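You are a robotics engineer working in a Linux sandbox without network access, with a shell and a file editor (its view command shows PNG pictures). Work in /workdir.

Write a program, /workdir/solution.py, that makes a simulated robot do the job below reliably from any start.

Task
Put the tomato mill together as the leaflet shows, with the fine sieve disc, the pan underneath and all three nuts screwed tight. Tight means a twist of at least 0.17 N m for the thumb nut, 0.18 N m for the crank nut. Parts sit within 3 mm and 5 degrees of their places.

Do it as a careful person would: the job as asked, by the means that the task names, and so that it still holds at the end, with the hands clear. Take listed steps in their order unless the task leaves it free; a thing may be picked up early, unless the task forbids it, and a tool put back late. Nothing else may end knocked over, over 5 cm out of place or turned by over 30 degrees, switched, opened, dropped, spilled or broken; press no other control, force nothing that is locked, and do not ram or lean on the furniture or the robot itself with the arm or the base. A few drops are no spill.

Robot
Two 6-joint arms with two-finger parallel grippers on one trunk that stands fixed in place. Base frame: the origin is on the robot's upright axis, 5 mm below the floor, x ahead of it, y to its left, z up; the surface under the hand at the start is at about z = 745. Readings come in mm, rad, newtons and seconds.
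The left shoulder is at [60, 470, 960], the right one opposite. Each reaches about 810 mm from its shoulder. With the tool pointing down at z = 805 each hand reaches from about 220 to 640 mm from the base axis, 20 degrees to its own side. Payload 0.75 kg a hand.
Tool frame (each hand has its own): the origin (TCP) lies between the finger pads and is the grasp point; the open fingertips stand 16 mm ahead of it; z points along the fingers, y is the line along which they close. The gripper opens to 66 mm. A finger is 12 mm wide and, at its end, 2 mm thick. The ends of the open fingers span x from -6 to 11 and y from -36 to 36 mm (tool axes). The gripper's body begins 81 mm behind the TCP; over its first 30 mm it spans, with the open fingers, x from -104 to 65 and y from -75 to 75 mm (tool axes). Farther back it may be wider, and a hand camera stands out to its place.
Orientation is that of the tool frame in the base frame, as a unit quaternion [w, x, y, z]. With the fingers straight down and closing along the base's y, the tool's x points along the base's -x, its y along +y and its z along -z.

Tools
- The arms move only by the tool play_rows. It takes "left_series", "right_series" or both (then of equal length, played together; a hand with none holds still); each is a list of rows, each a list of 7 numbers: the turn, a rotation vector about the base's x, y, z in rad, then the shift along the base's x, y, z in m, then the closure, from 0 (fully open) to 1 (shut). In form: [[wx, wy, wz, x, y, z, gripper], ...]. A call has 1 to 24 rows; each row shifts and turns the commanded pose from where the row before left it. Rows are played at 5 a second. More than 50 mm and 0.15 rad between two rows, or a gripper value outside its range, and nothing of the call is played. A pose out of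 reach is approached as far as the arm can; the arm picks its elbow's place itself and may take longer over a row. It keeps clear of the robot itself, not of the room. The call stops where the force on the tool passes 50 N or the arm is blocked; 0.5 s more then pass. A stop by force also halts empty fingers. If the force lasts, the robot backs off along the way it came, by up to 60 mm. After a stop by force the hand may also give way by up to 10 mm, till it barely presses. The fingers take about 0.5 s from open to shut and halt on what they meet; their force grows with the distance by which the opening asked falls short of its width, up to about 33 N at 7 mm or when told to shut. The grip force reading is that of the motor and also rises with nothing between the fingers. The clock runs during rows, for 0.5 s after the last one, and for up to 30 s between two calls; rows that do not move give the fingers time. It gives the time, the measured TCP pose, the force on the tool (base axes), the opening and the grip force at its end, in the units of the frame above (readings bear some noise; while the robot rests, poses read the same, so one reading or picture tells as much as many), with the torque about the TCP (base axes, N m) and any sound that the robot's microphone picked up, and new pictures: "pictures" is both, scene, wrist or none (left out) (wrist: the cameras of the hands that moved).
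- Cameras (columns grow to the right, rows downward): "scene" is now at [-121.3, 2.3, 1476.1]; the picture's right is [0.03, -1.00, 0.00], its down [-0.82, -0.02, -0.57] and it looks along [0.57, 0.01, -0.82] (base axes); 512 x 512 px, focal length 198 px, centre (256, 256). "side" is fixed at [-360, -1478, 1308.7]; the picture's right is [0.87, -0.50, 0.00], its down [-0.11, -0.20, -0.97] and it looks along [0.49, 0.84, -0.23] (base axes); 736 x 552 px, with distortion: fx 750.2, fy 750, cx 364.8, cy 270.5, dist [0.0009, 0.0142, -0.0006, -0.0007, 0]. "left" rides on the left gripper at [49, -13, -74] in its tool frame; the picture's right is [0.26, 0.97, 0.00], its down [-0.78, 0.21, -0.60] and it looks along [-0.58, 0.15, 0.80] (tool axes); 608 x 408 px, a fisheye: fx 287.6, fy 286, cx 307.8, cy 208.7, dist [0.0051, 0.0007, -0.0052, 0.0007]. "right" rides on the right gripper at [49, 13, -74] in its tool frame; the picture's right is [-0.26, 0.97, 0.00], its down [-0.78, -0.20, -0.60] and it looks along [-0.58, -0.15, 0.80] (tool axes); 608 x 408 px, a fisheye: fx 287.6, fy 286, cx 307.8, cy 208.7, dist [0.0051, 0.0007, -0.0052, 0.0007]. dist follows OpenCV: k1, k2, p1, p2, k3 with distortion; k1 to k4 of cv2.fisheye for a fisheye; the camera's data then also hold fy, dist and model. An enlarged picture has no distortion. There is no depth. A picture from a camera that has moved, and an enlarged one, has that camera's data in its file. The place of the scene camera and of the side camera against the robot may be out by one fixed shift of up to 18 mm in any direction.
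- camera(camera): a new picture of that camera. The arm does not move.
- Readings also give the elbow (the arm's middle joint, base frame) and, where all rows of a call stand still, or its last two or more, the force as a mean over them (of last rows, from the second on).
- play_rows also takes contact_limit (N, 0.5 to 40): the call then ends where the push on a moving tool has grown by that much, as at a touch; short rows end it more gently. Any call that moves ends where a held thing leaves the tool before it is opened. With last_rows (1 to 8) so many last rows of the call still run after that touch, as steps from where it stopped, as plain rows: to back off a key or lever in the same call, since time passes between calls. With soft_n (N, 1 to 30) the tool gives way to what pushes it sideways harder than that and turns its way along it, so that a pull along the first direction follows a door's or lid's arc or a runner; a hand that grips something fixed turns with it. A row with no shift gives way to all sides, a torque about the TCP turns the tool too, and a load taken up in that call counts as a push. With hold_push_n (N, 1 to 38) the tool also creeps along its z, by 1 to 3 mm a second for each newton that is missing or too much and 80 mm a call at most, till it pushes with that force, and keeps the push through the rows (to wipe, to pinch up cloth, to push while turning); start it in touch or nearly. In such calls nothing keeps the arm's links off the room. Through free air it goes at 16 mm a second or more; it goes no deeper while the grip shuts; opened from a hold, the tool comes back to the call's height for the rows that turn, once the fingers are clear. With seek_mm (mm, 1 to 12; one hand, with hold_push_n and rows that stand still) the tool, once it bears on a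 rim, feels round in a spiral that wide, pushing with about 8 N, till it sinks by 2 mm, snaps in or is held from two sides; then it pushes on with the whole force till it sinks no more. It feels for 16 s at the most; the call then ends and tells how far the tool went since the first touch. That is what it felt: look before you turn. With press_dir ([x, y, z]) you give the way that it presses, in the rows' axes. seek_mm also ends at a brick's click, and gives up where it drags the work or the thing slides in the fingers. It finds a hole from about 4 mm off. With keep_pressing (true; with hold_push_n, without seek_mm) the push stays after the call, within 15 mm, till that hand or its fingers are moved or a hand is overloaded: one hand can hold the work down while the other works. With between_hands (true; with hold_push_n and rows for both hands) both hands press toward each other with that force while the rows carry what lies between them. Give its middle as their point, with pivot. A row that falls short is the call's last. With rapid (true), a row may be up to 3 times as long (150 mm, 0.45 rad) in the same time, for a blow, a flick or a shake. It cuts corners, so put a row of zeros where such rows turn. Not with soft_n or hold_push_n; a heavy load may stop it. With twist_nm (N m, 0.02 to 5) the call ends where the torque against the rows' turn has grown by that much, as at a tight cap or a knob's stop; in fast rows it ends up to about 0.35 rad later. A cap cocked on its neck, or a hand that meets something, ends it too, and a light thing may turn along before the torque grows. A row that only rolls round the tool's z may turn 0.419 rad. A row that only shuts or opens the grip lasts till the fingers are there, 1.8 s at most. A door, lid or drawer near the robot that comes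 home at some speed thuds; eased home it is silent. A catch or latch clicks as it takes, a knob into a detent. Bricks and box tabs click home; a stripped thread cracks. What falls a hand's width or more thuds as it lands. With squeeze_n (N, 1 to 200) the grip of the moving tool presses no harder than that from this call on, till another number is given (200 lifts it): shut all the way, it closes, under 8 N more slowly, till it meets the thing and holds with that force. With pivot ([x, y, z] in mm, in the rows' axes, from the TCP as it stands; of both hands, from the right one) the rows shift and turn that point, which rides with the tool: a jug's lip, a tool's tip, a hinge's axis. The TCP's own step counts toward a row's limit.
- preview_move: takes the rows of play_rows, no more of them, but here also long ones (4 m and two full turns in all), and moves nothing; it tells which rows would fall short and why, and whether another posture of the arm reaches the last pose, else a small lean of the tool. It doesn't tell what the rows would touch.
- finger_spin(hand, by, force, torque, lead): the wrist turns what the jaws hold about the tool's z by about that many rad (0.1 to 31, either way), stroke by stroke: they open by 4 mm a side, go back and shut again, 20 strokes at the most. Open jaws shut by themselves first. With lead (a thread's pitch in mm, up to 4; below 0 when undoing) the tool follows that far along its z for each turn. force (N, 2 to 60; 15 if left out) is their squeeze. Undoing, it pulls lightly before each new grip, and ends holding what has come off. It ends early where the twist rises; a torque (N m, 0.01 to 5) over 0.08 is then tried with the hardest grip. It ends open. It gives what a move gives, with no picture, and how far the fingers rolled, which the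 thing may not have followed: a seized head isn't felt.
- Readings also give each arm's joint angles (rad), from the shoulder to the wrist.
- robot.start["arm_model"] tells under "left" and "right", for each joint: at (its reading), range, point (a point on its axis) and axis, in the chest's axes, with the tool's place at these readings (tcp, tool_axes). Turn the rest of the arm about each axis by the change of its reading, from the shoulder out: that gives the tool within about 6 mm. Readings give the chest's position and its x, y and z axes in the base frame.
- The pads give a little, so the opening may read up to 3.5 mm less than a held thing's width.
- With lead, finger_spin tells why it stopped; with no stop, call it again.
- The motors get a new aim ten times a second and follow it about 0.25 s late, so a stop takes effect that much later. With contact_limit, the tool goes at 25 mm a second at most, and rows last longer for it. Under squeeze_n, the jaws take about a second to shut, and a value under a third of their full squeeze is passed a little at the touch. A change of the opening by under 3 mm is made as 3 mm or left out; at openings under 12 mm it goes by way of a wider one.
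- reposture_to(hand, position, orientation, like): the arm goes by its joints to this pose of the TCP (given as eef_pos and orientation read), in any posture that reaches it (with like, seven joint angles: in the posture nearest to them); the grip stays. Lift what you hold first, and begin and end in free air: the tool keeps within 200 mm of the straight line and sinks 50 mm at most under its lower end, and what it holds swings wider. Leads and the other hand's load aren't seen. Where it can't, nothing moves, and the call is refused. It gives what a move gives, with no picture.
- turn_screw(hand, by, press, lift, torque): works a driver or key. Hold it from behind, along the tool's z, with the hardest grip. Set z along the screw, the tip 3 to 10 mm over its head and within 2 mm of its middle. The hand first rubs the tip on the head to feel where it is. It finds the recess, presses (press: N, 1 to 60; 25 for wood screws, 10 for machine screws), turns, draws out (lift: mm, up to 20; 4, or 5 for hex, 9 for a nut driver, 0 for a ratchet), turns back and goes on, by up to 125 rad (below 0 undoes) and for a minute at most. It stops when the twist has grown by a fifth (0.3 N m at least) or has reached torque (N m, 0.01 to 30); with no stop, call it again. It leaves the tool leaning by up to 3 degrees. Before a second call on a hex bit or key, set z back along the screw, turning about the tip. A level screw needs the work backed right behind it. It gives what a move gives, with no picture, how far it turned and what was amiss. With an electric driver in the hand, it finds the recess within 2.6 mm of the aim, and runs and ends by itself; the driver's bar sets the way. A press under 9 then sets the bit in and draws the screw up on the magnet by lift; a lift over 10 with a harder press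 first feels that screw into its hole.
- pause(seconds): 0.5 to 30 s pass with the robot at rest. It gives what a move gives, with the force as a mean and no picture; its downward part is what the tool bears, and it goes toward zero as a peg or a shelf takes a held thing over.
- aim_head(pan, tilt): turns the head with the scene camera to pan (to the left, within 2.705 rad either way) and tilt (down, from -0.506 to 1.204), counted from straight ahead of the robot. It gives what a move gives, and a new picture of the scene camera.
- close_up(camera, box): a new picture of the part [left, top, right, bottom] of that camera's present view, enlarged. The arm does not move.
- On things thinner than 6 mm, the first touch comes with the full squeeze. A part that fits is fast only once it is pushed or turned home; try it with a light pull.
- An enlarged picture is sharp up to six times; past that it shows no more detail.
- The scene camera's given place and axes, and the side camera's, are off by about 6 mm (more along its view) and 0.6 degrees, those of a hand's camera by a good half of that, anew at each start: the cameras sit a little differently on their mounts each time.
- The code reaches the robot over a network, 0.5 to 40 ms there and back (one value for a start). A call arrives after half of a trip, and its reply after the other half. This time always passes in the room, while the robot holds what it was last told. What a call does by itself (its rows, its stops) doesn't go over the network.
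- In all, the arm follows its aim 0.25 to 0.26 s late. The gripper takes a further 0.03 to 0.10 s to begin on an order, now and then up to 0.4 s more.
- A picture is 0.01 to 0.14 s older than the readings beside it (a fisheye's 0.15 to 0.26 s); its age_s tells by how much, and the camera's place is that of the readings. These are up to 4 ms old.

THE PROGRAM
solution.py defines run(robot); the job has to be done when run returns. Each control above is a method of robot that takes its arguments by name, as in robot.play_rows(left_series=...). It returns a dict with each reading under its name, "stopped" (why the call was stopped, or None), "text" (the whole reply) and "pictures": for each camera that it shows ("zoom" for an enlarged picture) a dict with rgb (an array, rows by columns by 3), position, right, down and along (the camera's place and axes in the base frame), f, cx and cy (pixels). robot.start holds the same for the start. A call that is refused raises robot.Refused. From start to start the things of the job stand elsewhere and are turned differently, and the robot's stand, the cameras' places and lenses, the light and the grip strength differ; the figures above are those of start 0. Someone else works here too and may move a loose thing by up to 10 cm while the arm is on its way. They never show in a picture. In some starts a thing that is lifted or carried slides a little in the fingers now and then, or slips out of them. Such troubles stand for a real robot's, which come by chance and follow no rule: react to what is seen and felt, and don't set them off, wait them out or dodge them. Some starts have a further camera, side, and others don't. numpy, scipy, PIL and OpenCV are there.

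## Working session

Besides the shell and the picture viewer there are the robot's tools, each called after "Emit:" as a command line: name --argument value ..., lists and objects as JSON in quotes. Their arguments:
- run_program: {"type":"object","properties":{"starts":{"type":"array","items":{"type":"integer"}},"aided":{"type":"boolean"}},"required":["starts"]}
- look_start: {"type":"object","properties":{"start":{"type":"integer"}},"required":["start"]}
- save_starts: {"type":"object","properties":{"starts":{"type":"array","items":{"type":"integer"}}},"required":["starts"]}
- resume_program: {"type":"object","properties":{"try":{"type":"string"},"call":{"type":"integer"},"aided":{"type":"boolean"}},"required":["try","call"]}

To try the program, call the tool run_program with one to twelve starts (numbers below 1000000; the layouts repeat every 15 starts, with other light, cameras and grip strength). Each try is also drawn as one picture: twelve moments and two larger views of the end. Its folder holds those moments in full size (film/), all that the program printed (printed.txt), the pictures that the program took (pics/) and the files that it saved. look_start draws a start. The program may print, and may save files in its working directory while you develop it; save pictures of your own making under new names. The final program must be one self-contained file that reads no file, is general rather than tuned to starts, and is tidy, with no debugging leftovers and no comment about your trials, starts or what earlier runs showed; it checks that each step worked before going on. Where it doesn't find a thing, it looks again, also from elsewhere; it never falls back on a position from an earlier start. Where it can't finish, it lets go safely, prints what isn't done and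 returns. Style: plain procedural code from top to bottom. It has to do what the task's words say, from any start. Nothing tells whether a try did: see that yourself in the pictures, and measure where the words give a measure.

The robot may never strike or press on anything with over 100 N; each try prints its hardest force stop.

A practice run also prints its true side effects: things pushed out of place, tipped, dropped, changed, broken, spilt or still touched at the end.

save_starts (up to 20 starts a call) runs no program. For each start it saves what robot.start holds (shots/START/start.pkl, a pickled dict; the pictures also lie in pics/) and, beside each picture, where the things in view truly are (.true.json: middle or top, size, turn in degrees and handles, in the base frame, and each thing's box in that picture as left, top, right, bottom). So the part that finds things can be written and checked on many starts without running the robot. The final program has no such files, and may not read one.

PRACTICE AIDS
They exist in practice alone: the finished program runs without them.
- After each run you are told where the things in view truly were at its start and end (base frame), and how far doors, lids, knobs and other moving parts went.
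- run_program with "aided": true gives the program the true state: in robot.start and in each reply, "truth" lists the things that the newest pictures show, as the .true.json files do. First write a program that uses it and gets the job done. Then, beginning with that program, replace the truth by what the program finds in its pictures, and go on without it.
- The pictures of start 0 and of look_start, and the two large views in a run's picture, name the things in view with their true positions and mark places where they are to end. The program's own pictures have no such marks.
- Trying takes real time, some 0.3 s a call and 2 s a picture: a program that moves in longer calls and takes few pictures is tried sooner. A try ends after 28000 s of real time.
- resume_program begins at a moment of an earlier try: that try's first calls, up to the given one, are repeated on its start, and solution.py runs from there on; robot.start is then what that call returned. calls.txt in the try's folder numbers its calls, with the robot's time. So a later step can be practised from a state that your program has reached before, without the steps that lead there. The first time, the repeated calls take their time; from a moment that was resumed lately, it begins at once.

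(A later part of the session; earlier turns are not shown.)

```bash
cd /workdir && cat src/40_see.py src/50_find.py
```

```text
# ---------------------------------------------------------------- fitting shapes to pictures

FINGER = solid([(x, y, 16) for x in (-3, 7.5) for y in (0, 2)], [(-9, 3.5, -62), (13, 3.5, -62)],
               [(x, y, z) for x in (-22, 25) for y in (19, 38) for z in (-45, -81)])
PALM = block(-35, 35, -75, 75, -200, -81)


def sized(T):
    return T @ np.diag([S['scale']] * 3 + [1])


def corners(name, T):
    return apply(sized(T), np.vstack([points for kind, _, points in SHAPES[name] if kind == 'solid']))


def middle_of(name, T):
    return (corners(name, T).max(0) + corners(name, T).min(0)) / 2


def hidden(points, eye, shape, T, margin):
    """Which of the points the shape hides from the eye."""
    points, eye = apply(inv(T), points), apply(inv(T), eye)
    out = np.zeros(len(points), bool)
    for kind, planes, _ in shape:
        if kind == 'solid':
            start = points @ planes[:, :3].T + planes[:, 3] - margin
            slope = (eye - points) @ planes[:, :3].T
            cross = -start / np.where(abs(slope) < 1e-9, 1e-9, slope)
            out |= np.where(slope < 0, cross, 0).max(1, initial=0) < np.where(slope >= 0, cross, 1).min(1, initial=1)
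    return out


def outline(view, shape, T, others=()):
    """The points and directions, in the shape's own frame, of the edges that a picture should show."""
    eye = view['place'][:3, 3]
    points, directions = [], []
    for kind, at, more in shape:
        if kind == 'edge':
            points.append(at)
            directions.append(more)
        elif kind == 'side':
            radius, slope = more
            toward = apply(inv(sized(T)), eye) - at[0]
            cosine = (radius[0] + slope * toward[2]) / max(norm(toward[:2]), 1e-6)
            for way in (-1, 1) if abs(cosine) < 1 else ():
                outward = rz(bearing(toward) + way * np.degrees(np.arccos(cosine)))[:3, 0]
                points.append(at + radius[:, None] * outward)
                directions.append(np.tile(unit(UP + slope * outward), (len(at), 1)))
    points, directions = np.vstack(points), np.vstack(directions)
    world = apply(sized(T), points)
    blocked = hidden(world, eye, shape, sized(T), -0.15)
    for other, place in others:
        blocked |= hidden(world, eye, other, sized(place), -0.15)
    for place, opening in view['hands']:
        blocked |= hidden(world, eye, PALM, place, 0)
        for way in (-1, 1):
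            blocked |= hidden(world, eye, FINGER, place @ np.diag([1, way, 1, 1]) @ shift(0, opening / 2, 0), 0.3)
    return points[~blocked], directions[~blocked]


def shown(view, pixels):
    return ((pixels > 4) & (pixels < np.subtract(view['rgb'].shape[1::-1], 5))).all(-1)


def in_picture(view, T, points, directions):
    """The pixels of edge points, the edges' normals there, and which of them lie inside the picture."""
    pixels = project(view, apply(sized(T), points))
    along = project(view, apply(sized(T), points + 0.1 * directions)) - pixels
    return pixels, unit(along[:, ::-1] * [1, -1]), shown(view, pixels)


def pixels_per_mm(view, point):
    return view['f'] / max(apply(inv(view['place']), point)[2], 10.)


def sample(image, pixels):
    flat = pixels.reshape(-1, pixels.shape[-2], 2).astype(np.float32)
    return cv2.remap(image, flat, None, cv2.INTER_LINEAR).reshape(pixels.shape[:-1] + image.shape[2:])


def slopes(view):
    """The picture's colour gradient as its products xx, xy and yy."""
    if 'slopes' not in view:
        tones = cv2.GaussianBlur(np.log(view['rgb'].astype(np.float32) + 30), (0, 0), 1.1)
        tones = 2.5 * tones - 1.5 * tones.mean(2, keepdims=True)
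        gx, gy = cv2.Sobel(tones, -1, 1, 0) / 8, cv2.Sobel(tones, -1, 0, 1) / 8
        view['slopes'] = np.dstack([(gx * gx).mean(2), (gx * gy).mean(2), (gy * gy).mean(2)])
    return view['slopes']


def edge_field(view, blur):
    """The doubled direction of the nearest edge at each pixel, of length 1 where the edge is plain."""
    blur = 1.2 ** round(np.log(blur) / np.log(1.2))
    key = ('field', blur)
    if key not in view:
        xx, xy, yy = cv2.GaussianBlur(slopes(view), (0, 0), blur).transpose(2, 0, 1)
        view[key] = np.dstack([xx - yy, 2 * xy]) / (xx + yy + np.float32(0.0005 / np.hypot(1, blur)))[..., None]
    return view[key]


def agreement(views, shape, T, offsets, step, others=()):
    """How well a shape's edges agree with the pictures, for each offset from a pose."""
    total, count = np.zeros(len(offsets), np.float32), 0
    for view in views:
        points, directions = outline(view, shape, T, others)
        _, normals, inside = in_picture(view, T, points, directions)
        use = np.nonzero(inside)[0][::1 + inside.sum() // (250 if len(offsets) < 2000 else 140)]
        if len(use) >= 12:
            local = apply(inv(view['place']) @ sized(T), points[use]).T.astype(np.float32)
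            x, y, z = (np.add.outer(*pair) for pair in zip((offsets @ view['place'][:3, :3]).T.astype(np.float32), local))
            zoom, (cx, cy), (nx, ny) = np.float32(view['f']) / z, np.float32(view['centre']), normals[use].T
            field = edge_field(view, max(0.4 * step * pixels_per_mm(view, T[:3, 3]), 0.6))
            field = cv2.remap(field, x * zoom + cx, y * zoom + cy, cv2.INTER_LINEAR)
            total += field.reshape(len(offsets), -1) @ np.float32(np.c_[nx * nx - ny * ny, 2 * nx * ny]).ravel()
            count += len(use)
    return total / max(count, 1)


def lattice(reach, step):
    spots = np.arange(-reach, reach + step / 2, step)
    return np.dstack(np.meshgrid(spots, spots)).reshape(-1, 2)


def scan(views, shape, poses, reach, step, others=(), axes=LEVEL):
    """Slides a shape from each of the poses along two axes; gives the best score and its pose."""
    offsets = lattice(reach, step) @ axes
    scores = np.array([agreement(views, shape, T, offsets, step, others) for T in poses])
    pose, offset = np.unravel_index(scores.argmax(), scores.shape)
    return scores.max(), shift(offsets[offset]) @ poses[pose]


def turned(T, angles):
    return [T @ rz(angle) for angle in angles]


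def nearest_edges(view, pixels, normals, reach):
    """How far along each normal the likeliest edge lies, in pixels, and how plain it is."""
    steps = np.arange(-np.ceil(2 * reach), np.ceil(2 * reach) + 0.1)
    xx, xy, yy = sample(slopes(view), pixels[:, None] + steps[:, None] * normals[:, None]).transpose(2, 0, 1)
    nx, ny = normals.T[:, :, None]
    across = np.sqrt(np.maximum((xx - yy) * (nx * nx - ny * ny) + 4 * xy * nx * ny, 0))
    left, middle, right = across[:, :-2], across[:, 1:-1], across[:, 2:]
    plain = np.where((middle >= left) & (middle > right), middle ** 2 / (middle ** 2 + 0.02 ** 2), 0)
    pick = np.arange(len(pixels)), (plain * middle ** 0.3 * np.exp(-0.5 * (steps[1:-1] / reach) ** 2)).argmax(1)
    fraction = (right - left)[pick] / np.maximum(2 * (2 * middle - left - right)[pick], 1e-9)
    return steps[1:-1][pick[1]] + np.clip(fraction, -0.5, 0.5), plain[pick]


def fit(views, shape, T, spread, others=(), reach=1.5, expected=None, growth=1e-9):
    """Fits a shape's edges to pictures. The spread tells how far it may turn (degrees) and shift (mm) from
    the expected pose, along its own axes; with growth, the common scale of all things is fitted too.
    Gives the share of its edges that were found, and its pose."""
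    expected = T if expected is None else expected
    spread = np.r_[np.radians(spread[:3]), spread[3:], growth]
    nudges = [stepped(np.eye(4), 1e-4 * e) for e in np.eye(6)] + [np.diag([1.0001] * 3 + [1])]
    found = 0
    for index, width in enumerate(np.geomspace(reach, 0.2, 7)):
        if index in (0, 3):
            outlines = [outline(view, shape, T, others) for view in views]
        rows, misses, hits = [np.diag(1 / spread)], [-np.r_[between(np.eye(4), inv(expected) @ T), 0] / spread], []
        for view, (points, directions) in zip(views, outlines):
            pixels, normals, inside = in_picture(view, T, points, directions)
            if inside.sum() < 6:
                continue
            points, pixels, normals = points[inside], pixels[inside], normals[inside]
            zoom = pixels_per_mm(view, apply(sized(T), points.mean(0)))
            window = max(width * zoom, 1.5)
            miss, plain = nearest_edges(view, pixels, normals, window)
            J = np.array([((project(view, apply(sized(T @ nudge), points)) - pixels) * normals).sum(1) / 1e-4
                          for nudge in nudges]).T
            weight = np.sqrt(plain / (1 + (miss / (0.7 * window)) ** 2)) / max(0.5 * zoom, 1.5)
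            rows.append(J * weight[:, None])
            misses.append(miss * weight)
            hits.append(np.sqrt(plain) * (abs(miss) < max(0.35 * zoom, 1.2)))
        if sum(map(len, hits)) < 12:
            return 0., T
        step = np.linalg.lstsq(np.vstack(rows), np.concatenate(misses), rcond=None)[0]
        T = T @ stepped(np.eye(4), step)
        S['scale'] *= 1 + step[6]
        found = np.concatenate(hits).mean()
    return found, T


def looks_amiss(view, name, T):
    """How far the colour and the pattern at a thing's place are from that thing's."""
    points = np.vstack([(corners + corners.mean(0)) / 2 for kind, _, corners in SHAPES[name] if kind == 'solid'])
    pixels = project(view, apply(sized(T), points))
    red, green, blue = np.log(sample(view['rgb'], pixels) + 10.).mean(0)
    pattern = np.median(np.sqrt(sample(slopes(view), pixels)[:, ::2].sum(1))) * pixels_per_mm(view, T[:3, 3])
    looks = np.array([red - green, green - blue, 4 * pattern])
    S['looks'] = looks  # DEV
    return norm(looks - np.clip(looks, *LOOKS.get(name, LOOKS['grey'])))


def hone(views, name, T, reach, angle):
    """Closes in on a thing that may lie any way, by ever smaller turns and shifts. Gives what fit gives."""
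    shape, others = SHAPES[name] + TEXTURES.get(name, []), in_the_way(name)
    for share in (1, 0.8, 0.6, 0.4, 0.25, 0.15):
        middle = middle_of(name, T)
        sight = unit(middle - views[0]['place'][:3, 3])
        turns = np.radians(angle * share) * np.r_[[[0, 0, 0]], np.eye(3), -np.eye(3)]
        depths = np.linspace(-reach, reach, 7 if share == 1 else 3) * share ** 2 if len(views) > 1 else [0]
        poses = [shift(middle + sight * depth) @ turn(vector) @ shift(-middle) @ T for vector in turns for depth in depths]
        T = scan(views, shape, poses, reach * share / 2, reach * share / 6, others)[1]
    return fit(views, SHAPES[name], T, [4, 4, 4, 3, 3, 3], others)


def sightings(view, name, attitudes, places, reach, step):
    """The likeliest poses of a thing near the given places, each with its score, the best first."""
    shape, offsets, rough = SHAPES[name] + TEXTURES.get(name, []), lattice(reach, step) @ LEVEL, []
    for place in places:
        if shown(view, project(view, place[:3, 3] + offsets)).mean() > 0.2:
            scores = np.array([agreement([view], shape, place @ T, offsets, step) for T in attitudes])
            best = scores.max(0).reshape(round(2 * reach / step) + 1, -1)
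            for peak in np.flatnonzero((best == cv2.dilate(best, np.ones((9, 9)))) & (best > 0.05)):
                rough.append((best.flat[peak], shift(offsets[peak]) @ place @ attitudes[scores[:, peak].argmax()]))
    rough = sorted(rough, key=lambda seen: -seen[0])[:60]
    out = []
    for _, T in sorted(rough, key=lambda seen: looks_amiss(view, name, seen[1]) - seen[0])[:6]:
        if tilt_of(T) > 1:
            found, T = hone([view], name, T, 4 * step, 10)
        else:
            T = scan([view], shape, turned(T, [0] if name in ROUND else range(-6, 7, 2)), step, step / 3)[1]
            found, T = fit([view], SHAPES[name], T, [0.01, 0.01, 3, 5, 5, 0.01])
        if all(norm(T[:3, 3] - other[:3, 3]) > 15 for _, other in out):
            out.append(((found + scan([view], shape, [T], 0, 1)[0]) / 2 - looks_amiss(view, name, T), T))
    return sorted(out, key=lambda seen: -seen[0])


# ---------------------------------------------------------------- finding things

# How high over the table each thing is laid out, how fine the search for it is, and the least score that counts.
BOARD = 11
SEARCH = {'frame': (0, 5, 0.2), 'pan': (BOARD, 4, 0.58), 'disc': (BOARD, 3, 0.5), 'rotor': (14, 3, 0.48),
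          'spring': (BOARD, 2, 0.42), 'bar': (19.6, 3, 0.7), 'thumb nut': (BOARD, 2, 0.65),
          'crank': (BOARD, 2.5, 0.55), 'crank nut': (BOARD, 2, 0.65)}

# How a part that has fallen may lie, other than upright: its tilt, and its turn about its own axis.
FALLEN = {'pan': [(7, spin) for spin in range(0, 360, 90)], 'disc': [(14, 0)], 'bar': [(20, 0), (8, 90)],
          'rotor': [(tilt, spin) for tilt in (22, 118) for spin in range(0, 360, 24)], 'spring': [(90, 0)],
          'thumb nut': [(90, 0)], 'crank': [(90, 90), (90, -90)], 'crank nut': [(90, 0)]}


def is_coarse(view, T):
    """Whether a sieve disc has large holes: then its pattern outlasts a blur."""
    spots = np.dstack(np.meshgrid(np.arange(-45, 45, 0.5), np.arange(-45, 45, 0.5), [2.]))
    tones = np.log(sample(view['rgb'], project(view, apply(sized(T), spots))).mean(2) + 10)
    pattern = cv2.GaussianBlur(tones, (0, 0), 3) - cv2.GaussianBlur(tones, (0, 0), 6)
    return np.median(abs(pattern[abs(norm(spots) - 29) < 11])) > 0.05


def standing(name, yaws):
    """The poses in which a thing is laid out, over the table's level."""
    return turned(shift(0, 0, SEARCH[name][0] * S['scale']), [0] if name in ROUND else yaws)


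def resting(name, attitude):
    """A thing in some attitude, set on the level with its middle over the origin."""
    return shift(*-middle_of(name, attitude)[:2], -corners(name, attitude)[:, 2].min()) @ attitude


def fallen(name):
    return [raised(resting(name, rz(direction) @ ry(tilt) @ rz(spin)), BOARD / 2)
            for tilt, spin in FALLEN[name] for direction in range(0, 360, 15)]


def search(view, name, attitudes, near=MIDDLE, radius=650):
    """Looks for a thing within a radius round a point; gives its likely poses, with scores."""
    step = SEARCH[name][1]
    reach = step * round(min(24 * step, norm(view['place'][:3, 3] - near) / 10, 72) / step)
    places = [shift(x, y, S['table']) for x in np.arange(190 + reach, 800, 2 * reach)
              for y in np.arange(-600, 660, 2 * reach) if np.hypot(x - near[0], y - near[1]) < radius + reach]
    seen = sightings(view, name, attitudes, places, reach, step)
    print('  search', name, [(round(float(score), 2), T[:2, 3].astype(int).tolist(), int(tilt_of(T))) for score, T in seen[:3]])  # DEV
    return [(score, T) for score, T in seen if not (name == 'disc' and is_coarse(view, T))]


def likeliest(name, seen, count):
    return [T for score, T in sorted(seen, key=lambda sighting: -sighting[0])[:count] if score > SEARCH[name][2]]


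def lookouts(hand):
    """Pictures of the table: first the scene camera's, then a hand camera's from several places."""
    park(hand)
    yield survey()
    for x, y in ((470, 280), (440, 120), (280, 260), (500, 440)):
        jaws(hand, 66)
        travel(hand, tool_pose([x, y * SIDE[hand], S['table'] + OVER_ALL], -25 * SIDE[hand], -8), OVER_ALL)
        play(hand, [], rest=2)
        yield snap(hand, [104, 4, 504, 404])


def inspect(hand, name, T, view):
    """Looks closely, from two sides, at what seems to be a part. Gives what fit gives."""
    middle, views = middle_of(name, T), []
    above = eased(hand, tool_pose(middle + 30 * UP, bearing(middle - SHOULDER[hand])))
    for angle in (50, -50):
        pose = shift(middle - above[:3, 3]) @ above @ rz(angle)
        approach(hand, pose, next((way for way in range(100, 240, 20) if clear(pose @ shift(0, 0, 25 - way), 76)), 240))
        views.append(look_at(hand, name, T, 25))
    guesses = [hone([view] + views, name, T, 15, 14)[1]]
    guesses += [guesses[0] @ shift(0, 0, 16) @ rx(180)] * ('nut' in name)
    found, T = max((hone(views, name, guess, 6, 6) for guess in guesses), key=lambda fitted: fitted[0])
    print('  inspect', name, [v['id'] for v in views], round(found, 2), round(looks_amiss(views[0], name, T), 2), ps(T), round(tilt_of(T)))  # DEV
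    return found - looks_amiss(views[0], name, T), T


def find(hand, name):
    """Where a loose part was seen last; once that place was tried, where and how it lies now."""
    if S['loose'].get(name):
        return S['loose'][name].pop(0)
    rejected = []
    for view in lookouts(hand):
        for attitudes, least in ((standing(name, range(0, 360, 10)), 1), (fallen(name), 0.7)):
            seen = search(view, name, attitudes, np.array([480, 250 * SIDE[hand], S['table']]), 330)
            for score, T in seen[:3]:
                if score > least * SEARCH[name][2] and all(norm((T - other).ravel()) > 3 for other in rejected):
                    rejected.append(T)
                    found, T = inspect(hand, name, T, view)
                    if found > 0.55:
                        return T
    raise Trouble('the %s is not to be seen' % name)


def take_stock(views):
    """Finds the mill, the size of things by it, and the parts."""
    for view in lookouts('right'):
        for T in likeliest('frame', search(view, 'frame', standing('frame', range(-32, 33, 8))), 2):
            S['scale'] = 1.02
            for pictures, reach in (([view], 5), ([view], 3), ([view] + views, 2), ([view] + views, 1)):
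                found, T = fit(pictures, SHAPES['frame'], T, [0.01, 0.01, 3, 5, 5, 2], reach=reach, growth=0.05)
            print('  mill', round(found, 2), ps(T), S['scale'])  # DEV
            if found < 0.45:
                continue
            S['mill'], S['table'] = T, T[2, 3]
            for name in ('pan', 'disc', 'bar'):
                S['loose'][name] = likeliest(name, search(view, name, standing(name, range(-16, 17, 8))), 1)
            for bar in S['loose']['bar']:
                for name in ('rotor', 'spring', 'thumb nut', 'crank', 'crank nut'):
                    seen = search(view, name, standing(name, range(-16, 17, 8)), bar[:3, 3], 160)
                    S['loose'][name] = likeliest(name, seen, 1 + (name == 'thumb nut'))
            return
    raise Trouble('the mill is not to be seen')
```

```bash
cd /workdir && cat src/60_handle.py
```

```text
# ---------------------------------------------------------------- measuring things

# How far a fit may turn and shift a thing that stands on the level, and one that lies in the mill.
STANDING = [0.1, 0.1, 5, 5, 5, 0.15]
LYING = [2, 2, 3, 3, 3, 1]
EYES = {'left': ('left',), 'right': HANDS}


def on_mill(height, y=0.):
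    return S['mill'] @ shift(0, y * S['scale'], height * S['scale'])


def on_part(name, height):
    """An upright pose on the axis of a part that is already fitted."""
    T = S['mill'] @ S['fitted'][name]
    return shift(apply(sized(T), height * UP)) @ rz(yaw_of(T))


def the_work():
    return [(SHAPES[name], S['mill'] @ T) for name, T in dict(S['fitted'], frame=np.eye(4)).items()]


def in_the_way(name):
    """What may hide a thing: the mill, the parts on it, those in the hands and the one last let go."""
    loose = [(S['holding'][hand], tool(hand) @ T) for hand, T in S['held'].items()] + S['let go']
    things = the_work() + [(SHAPES[other], T) for other, T in loose]
    return [(shape, T) for shape, T in things if shape is not SHAPES[name]]


def look_at(camera, name, T, margin):
    return look(camera, middle_of(name, T), norm(corners(name, T) - middle_of(name, T)).max() + margin)


def measure(views, name, T, spread, reach=0, angle=0, least=0.4, levels=()):
    """The pose of a thing that is within so many mm and degrees of where it is expected, or on other levels there."""
    shape, others = SHAPES[name], in_the_way(name)
    window = 2.5 if name == 'frame' else 1.5
    found, fitted = fit(views, shape, T, spread, others, window)
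    if reach:
        turns = [0] if name in ROUND else range(-angle, angle + 1, 2)
        poses = turned(T, turns)
        poses += [raised(pose, z - T[2, 3]) for pose in poses for z in levels if abs(z - T[2, 3]) > 2]
        T = scan(views, shape, poses, reach, max(reach / 16, 0.5), others)[1]
        better, T = fit(views, shape, T, spread, others, window)
        if better > found + 0.04:
            found, fitted = better, T
    T = fitted
    print('  see', name, [v['id'] for v in views], round(found, 2), ps(T if name == 'frame' or norm((T - S['mill'])[:2, 3]) > 100 else inv(S['mill']) @ T))  # DEV
    if found < least:
        raise Trouble('the %s is not where it was expected' % name)
    return T


def see(cameras, name, T, spread, reach=0, angle=0, least=0.4):
    return measure([look_at(camera, name, T, 8 + reach) for camera in cameras], name, T, spread, reach, angle, least)


def see_mill(cameras, reach=12, angle=6):
    S['mill'] = see(cameras, 'frame', S['mill'], [0.03, 0.03, 3 if angle else 0.01, 5, 5, 0.1], reach, angle)


def find_mill():
    """Finds the mill again, with the arms out of the way."""
    seen = search(survey(), 'frame', standing('frame', range(-128, 41, 8)), S['mill'][:3, 3], 250)
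    S['mill'] = (likeliest('frame', seen, 1) + [S['mill']])[0]
    see_mill(['scene'])


def see_held(hand):
    """Measures how the part sits in the fingers, between which it can slide and pivot."""
    name, T = S['holding'][hand], tool(hand) @ S['held'][hand]
    shape, others, spread = SHAPES[name], in_the_way(name), [1, 1, 1, 0.5, 0.5, 0.5]
    views = [look_at(camera, name, T, 12) for camera in EYES[hand]]
    found, T = fit(views, shape, T, spread, others, 0.8 if name == 'spring' else 2)
    pads = tool(hand) @ shift(0, 0, 12)
    poses = [pads @ ry(angle) @ inv(pads) @ T for angle in range(-24, 25, 2)]
    better, slid = fit(views, shape, scan(views, shape, poses, 8, 0.8, others, pads[:3, 0:3:2].T)[1], spread, others, 0.8)
    if better > found + 0.1:
        print('  SLID', name, round(found, 2), round(better, 2), ps(inv(T) @ slid))  # DEV
        found, T = better, slid
    print('  held', name, [v['id'] for v in views], round(found, 2), round(better, 2), ps(inv(S['held'][hand]) @ inv(tool(hand)) @ T), gap(hand))  # DEV
    if found < 0.4 or not holds(hand):
        raise Trouble('the %s does not sit in the fingers as it should' % name)
    S['held'][hand] = inv(tool(hand)) @ T


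def watch():
    """Posts the left hand where its camera sees the mill's top from the side, and squares it with the mill."""
    post = S['mill'] @ tool_pose([-190, 0, 240], 5, 61)
    if norm((post - tool('left'))[:3, 3]) > 25:
        jaws('left', 66)
        travel('left', post, OVER_ALL)
        play('left', [], rest=2)
        T = see(['left'], 'frame', S['mill'], [0.5, 0.5, 1, 3, 3, 3], 3)
        S['base']['left'] = S['mill'] @ inv(T) @ S['base']['left']


# ---------------------------------------------------------------- picking and placing

OVER_ALL = 250

# Where the pads grip each part, how wide it is there, the headings that the tool may have, and its greatest lean.
ANY_WAY = range(0, 360, 10)
GRIPS = {'pan': ([-112, 0, 33], 15.8, [0], 45),
         'disc': ([0, 0, 12.5], 17.1, ANY_WAY, 10),
         'rotor': ([0, 0, 71], 11.3, ANY_WAY, 60),
         'spring': ([0, 0, 25], 17.7, ANY_WAY, 55),
         'bar': ([0, 0, 5], 24.5, [90, -90], 40),
         'thumb nut': ([0, 0, 10.5], 23.6, ANY_WAY, 55),
         'crank': ([0, 0, 10], 20.2, [-10, 0, 10, 20], 45),
         'knob': ([-58.1, 0, 22], 20.7, ANY_WAY, 60),
         'crank nut': ([0, 0, 11], 24.7, ANY_WAY, 55)}
PLATFORM = block(-300, 180, -700, 700, 0, 100)


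def grip_on(place, heading, lean):
    return tool_pose(np.multiply(GRIPS[place][0], S['scale']), heading, lean) @ shift(0, 0, -8)


def wall_grip(angle, radius, height, lean, roll):
    """A pinch on a round wall that flares by about the lean."""
    return rz(angle) @ tool_pose(np.array([radius, 0, height]) * S['scale'], 180, lean, roll)


def workable(hand, T):
    return reachable(hand, T) and reachable(hand, raised(T, 50)) and abs(joints_for(hand, T)[5]) < 2.8


def hand_points(pose, opening):
    """Points all over the fingers and the gripper's body."""
    finger = np.vstack([np.linspace((tip, 1, 16), (root, y, -45), 24) for tip, root in ((-3, -22), (7.5, 25))
                        for y in (19, 38)]) + [0, opening / 2, 0]
    body = np.mgrid[-104:66:8, -75:76:10, -111:-80:30].reshape(3, -1).T
    return apply(pose, np.vstack([finger, finger * [1, -1, 1], body]))


def clear(pose, opening):
    """Whether a hand there stays off the table, the mill and the robot's own platform."""
    points = hand_points(pose, opening)
    return points[:, 2].min() > S['table'] and not any(
        (apply(inv(sized(T)), points) @ planes[:, :3].T + planes[:, 3] < 1).all(1).any()
        for shape, T in the_work() + [(PLATFORM, shift(0, 0, S['table']))] for kind, planes, _ in shape if kind == 'solid')


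def facing(hand, name, seat, grip):
    """The seat, turned to suit the arm if the part may be turned any way."""
    if name not in ROUND + ('rotor',):
        return seat
    straight = seat @ rz(bearing(seat[:3, 3] - SHOULDER[hand]) - heading_of(seat @ grip))
    return next((T for T in turned(straight, range(0, -50, -5)) if workable(hand, T @ grip)), straight)


def awkwardness(hand, pose):
    """After a grip that failed, the wrist prefers another side."""
    return 25 * strain(hand, raised(pose, 30)) + abs(joints_for(hand, pose)[5] - (0, 1, -1)[S['missed'] % 3]) ** 3 / 5


def grips(hand, name, T, place, leans):
    """The ways to take a part as it lies, each as its cost and the tool's pose against the part."""
    floor = min(corners(name, T)[:, 2].min(), S['table'] + BOARD * S['scale'])
    for lean, heading in itertools.product(leans, GRIPS[place][2]):
        pose = T @ grip_on(place, heading, lean)
        if pose[2, 2] < -0.45 and abs(pose[2, 1]) < 0.6:
            short = min(hand_points(pose, GRIPS[place][1] + 16)[:, 2].min() - floor - 2, 0) / pose[2, 2]
            pose = pose @ shift(0, 0, -short)
            if short < 7.5 and workable(hand, pose):
                yield lean / 12 + short / 2 + 4 * abs(pose[2, 1]) + awkwardness(hand, pose), inv(T) @ pose


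def choose_grip(hand, name, T, seat, free):
    """The grip that best suits both where the part lies and where it goes, or None."""
    options = []
    for cost, grip in grips(hand, name, T, name, range(0, GRIPS[name][3] + 1, 5)):
        end = facing(hand, name, seat, grip) @ grip
        if workable(hand, end) and reachable(hand, raised(end, free)):
            options.append((cost + awkwardness(hand, end), grip))
    options.sort(key=lambda option: option[0])
    return next((grip for _, grip in options if clear(T @ grip, GRIPS[name][1] + 16)), None)


def holds(hand):
    return hand in S['held'] and abs(gap(hand) - S['width'][hand]) < 4


def holding_at(hand, T):
    """The tool's pose when its part is at T."""
    return T @ inv(S['held'][hand])


def approach(hand, pose, distance=70):
    """Brings the open hand to rest short of a pose."""
    goal = eased(hand, pose @ shift(0, 0, -distance))
    jaws(hand, 66)
    near = norm((goal - tool(hand))[:2, 3]) < 20 and tool(hand)[2, 3] > pose[2, 3] + 15
    travel(hand, goal, 0 if near else OVER_ALL)
    play(hand, [], rest=1)


def close_in(hand, name, T, grip):
    """Comes up to a part and measures it from two sides on the way."""
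    hovers = [T @ grip @ rz(angle) for angle in (60, -60, 30, -30) if name != 'pan']
    hovers = [pose for pose in hovers if workable(hand, pose @ shift(0, 0, -70)) and clear(pose @ shift(0, 0, -50), 76)]
    approach(hand, (hovers + [T @ grip])[0])
    spread = STANDING if T[2, 3] < S['table'] + 25 and tilt_of(T) < 3 else LYING
    views = [look_at(hand, name, T, 20)]
    levels = [S['table'] + z * S['scale'] for z in {0, BOARD, SEARCH[name][0]} if spread is STANDING]
    T = measure(views, name, T, spread, 16, 6, 0.42, levels)
    move(hand, T @ grip @ shift(0, 0, -30), speed=20, rest=1)
    views.append(look_at(hand, name, T, 12))
    sight = unit(middle_of(name, T) - views[0]['place'][:3, 3])
    T = scan(views, SHAPES[name], [shift(sight * depth) @ T for depth in range(-14, 15)], 0.7, 0.7, in_the_way(name))[1]
    measure(views[1:], name, T, spread, least=0.42)
    return measure(views, name, T, spread[:5] + [2])


def grasp(hand, name, T, grip, width):
    """Shuts the fingers on a part and notes how they hold it."""
    T = close_in(hand, name, T, grip)
    goal = T @ grip
    jaws(hand, width + 16)
    move(hand, goal, speed=8)
    if bears_down(hand):
        goal = raised(goal, np.clip((tool(hand) - goal)[2, 3] + 1, 0, 3))
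    settle(hand, goal, 1, 1.5, 1.2)
    blocked = norm((tool(hand) - goal)[:3, 3]) > 4
    print('  at grip', name, round(180 - tilt_of(grip)), joints(hand).round(2), between(T @ grip, tool(hand))[3:].round(1))  # DEV
    if not blocked:
        jaws(hand, 0, 12)
    if blocked or abs(jaws(hand, 0) - width * S['scale'] + 1) > 3:
        S['missed'] += 1
        raise Trouble('the fingers did not get round the %s' % name)
    S['let go'] = []
    S['held'][hand], S['holding'][hand], S['width'][hand], S['taken from'][hand] = inv(tool(hand)) @ T, name, gap(hand), T


def pick_up(hand, name, T, grip, width):
    grasp(hand, name, T, grip, width)
    move(hand, raised(tool(hand), 50), speed=7)


def lay_out(hand, name, T, seat, free):
    """Lays a part that cannot be fitted from where it lies on the open table, turned so that it can."""
    place = 'knob' if name == 'crank' and tilt_of(T) > 45 else name
    width = GRIPS[place][1]
    options = sorted(grips(hand, name, T, place, range(0, 181, 5)), key=lambda option: option[0])
    for tilt, direction in itertools.product((0, 90) if name in ROUND else (0,), range(-20, 340, 20)):
        rest = shift(300, 240 * SIDE[hand], S['table']) @ resting(name, rz(direction) @ ry(tilt))
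        if choose_grip(hand, name, rest, seat, free) is None:
            continue
        for _, grip in options:
            goal = rest @ rz(90 - bearing(grip[:3, 1])) if name in ROUND else rest
            if workable(hand, goal @ grip) and clear(goal @ grip, width + 12) and clear(T @ grip, width + 16):
                print('  lay out', name, tilt, direction, round(180 - tilt_of(grip)))  # DEV
                pick_up(hand, name, T, grip, width)
                put_down(hand, goal)
                return goal
    raise Trouble('the %s cannot be taken as it lies' % name)


def take(hand, name, seat, free=0):
    """Picks a part up by a grip that suits its seat, unless the hand has it already."""
    if hand not in S['held']:
        T = find(hand, name)
        grip = choose_grip(hand, name, T, seat, free)
        if grip is None:
            S['loose'][name] = [lay_out(hand, name, T, seat, free)]
            raise Trouble('the %s had to be laid out anew' % name)
        pick_up(hand, name, T, grip, GRIPS[name][1])


def lower(hand, seat):
    """Lowers the held part straight onto its seat, with a light push; where it catches, rubs it round a little.
    Gives its height over the seat."""
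    weights = 1 / np.r_[np.radians([0.8, 0.8, 0.3]), 0.4, 0.4, 1]
    lowest, stalls, rubs = np.inf, 0, 0
    while True:
        error = between(tool(hand) @ S['held'][hand], seat)
        height, J = -error[5], jacobian(hand, S['held'][hand][:3, 3])
        trace(np.degrees(error[:3]).round(1), error[3:].round(1), S['now'][hand + '_ft_force'], stalls)  # DEV
        stalls += 1
        if height < lowest - (1.8 if rubs else 0.9):
            if rubs and lowest > 4:
                see_held(hand)
                seat = shift(*np.clip(-error[3:5], -2, 2), 0) @ seat
            lowest, stalls, rubs = height, 0, 0
        if norm(error[3:5]) > 7 or rubs > 3 or stalls > 12:
            print('  caught', round(height, 1), error[3:5].round(1), stalls)  # DEV
            return max(height, norm(error[3:5]))
        if height < -3 or (height < 1.2 and stalls > 1) or (height < 2.8 and rubs):
            print('  lowered', round(height, 1), error[3:5].round(1), stalls)  # DEV
            return height
        if stalls > 2 and bears_down(hand):
            rubs += 1
            if rubs == 1: print('  rub at', round(height, 1))  # DEV
            aim, arm = joints(hand) + S['lag'][hand], {'crank': 25, 'bar': 120}.get(S['holding'][hand], np.inf)
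            offsets = circle(0.6 + 1.1 * rubs, 0, count=12)
            steps = np.c_[0 * offsets[:, :2], offsets[np.arange(13) * 3 % 12, 1] / arm, offsets]
            play(hand, [aim + correction(J, step, weights) for step in steps] + [aim])
        else:
            sink = -1.4 * inv(J)[:, 5] * ([0, 1, 1, 0, 0, 0] if stalls else 1) * (not stalls or not bears_down(hand))
            nudge(hand, sink + 0.7 * correction(J, error * [1, 1, 1, 1, 1, 0], weights))


def insert(hand, seat, height, within):
    """Lowers the held part from a height onto its seat. Where it catches, lifts it, looks again and aims a little aside."""
    for aside in np.r_[np.zeros((2, 3)), circle(1.4, 0, count=4)[:4]]:
        move(hand, holding_at(hand, raised(seat(), height)), speed=6, rest=1)
        see_held(hand)
        height = lower(hand, shift(aside) @ seat())
        if height < within:
            return
        height += 7
    raise Trouble('the %s catches on its way down' % S['holding'][hand])


def let_go(hand, opening=0):
    relax(hand)
    if hand in S['held']:
        S['let go'] = [(S['holding'][hand], tool(hand) @ S['held'].pop(hand))]
    jaws(hand, gap(hand) + 12)
    if opening:
        jaws(hand, opening)


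def put_down(hand, T):
    travel(hand, holding_at(hand, raised(T, 45)), OVER_ALL)
    if S['holding'][hand] not in ('rotor', 'spring'):
        move(hand, holding_at(hand, raised(T, 10)), speed=8)
    lower(hand, T)
    let_go(hand)


def park(hand):
    """Draws a hand out of the work and parks it, with the part that it holds."""
    if norm((tool(hand) - parked(hand))[:3, 3]) > 30:
        if not holds(hand):
            let_go(hand)
            move(hand, tool(hand) @ shift(0, 0, -40), speed=15)
        travel(hand, parked(hand), OVER_ALL + 50 * holds(hand))


def clear_away():
    """Puts back what the hands hold and parks them."""
    for hand in HANDS[::-1]:
        if holds(hand):
            put_down(hand, S['taken from'][hand])
        park(hand)


# ---------------------------------------------------------------- moving the mill

def see_gripped_mill(hand, grip):
    """Finds the mill, which can pivot between the fingers that hold it."""
    pivot = shift(*tool(hand)[:2, 3], S['table']) @ rz(yaw_of(tool(hand) @ inv(grip)))
    guesses = [T @ shift(*-grip[:2, 3], 0) for T in turned(pivot, range(-24, 25, 2))]
    S['mill'] = guesses[len(guesses) // 2]
    if hand == 'right':
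        views = [look_at(hand, 'frame', S['mill'], 40)]
        S['mill'] = measure(views, 'frame', scan(views, SHAPES['frame'], guesses, 12, 2)[1],
                            [0.01, 0.01, 5, 5, 5, 0.01], least=0.25)


def slide_mill(hand, grip, width, stops):
    """Takes hold of the mill and slides it over the table, through the given poses."""
    def holding(T):
        return eased(hand, T @ grip, (T @ grip)[:3, 1])

    start = holding(S['mill'])
    jaws(hand, 66)
    travel(hand, eased(hand, start @ shift(0, 0, -50)), OVER_ALL)
    play(hand, [], rest=1)
    see_mill([hand])
    start = holding(S['mill'])
    jaws(hand, width + 26)
    move(hand, start, speed=10)
    settle(hand, start, 1.5, 2, 2)
    if abs(jaws(hand, 0) - width) > 4:
        raise Trouble('the fingers did not get hold of the mill')
    for stop in stops:
        aim = stop
        for _ in range(2 if stop is stops[-1] else 1):
            move(hand, *[holding(stepped(S['mill'], between(S['mill'], aim) * k)) for k in np.linspace(0.2, 1, 5)],
                 speed=7, rest=3, touching=True)
            see_gripped_mill(hand, grip)
            miss = between(S['mill'], stop)
            if norm(miss[3:]) < 8 and abs(miss[2]) < 0.09:
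                break
            aim = stepped(aim, 0.7 * miss)
    park(hand)
    find_mill()


def fetch_mill():
    """Brings the mill to where an upright tool reaches all of it, its open front toward the left arm."""
    work = shift(285, -38, S['table']) @ rz(-92)
    for _ in range(5):
        mill, miss = S['mill'], between(S['mill'], work)
        if norm(miss[3:]) < (28 if S['fitted'] else 15) and abs(miss[2]) < (0.3 if S['fitted'] else 0.15):
            return
        clear_away()
        unturned = abs(yaw_of(mill)) < 45
        if unturned and mill[0, 3] > 330:
            slide_mill('left', wall_grip(165, 73.9, 146.6, 22, -90), 5.5,
                       [mill @ shift((290 - mill[0, 3]) / mill[0, 0], 0, 0)])
        else:
            sideways = [shift(miss[3:] + [10, -10, 0]) @ mill] if unturned and norm(miss[3:]) > 30 else []
            slide_mill('right', tool_pose(np.array([0, -85, 147]) * S['scale'], 90), 24 * S['scale'], sideways + [work])
    raise Trouble('the mill could not be brought within reach')
```

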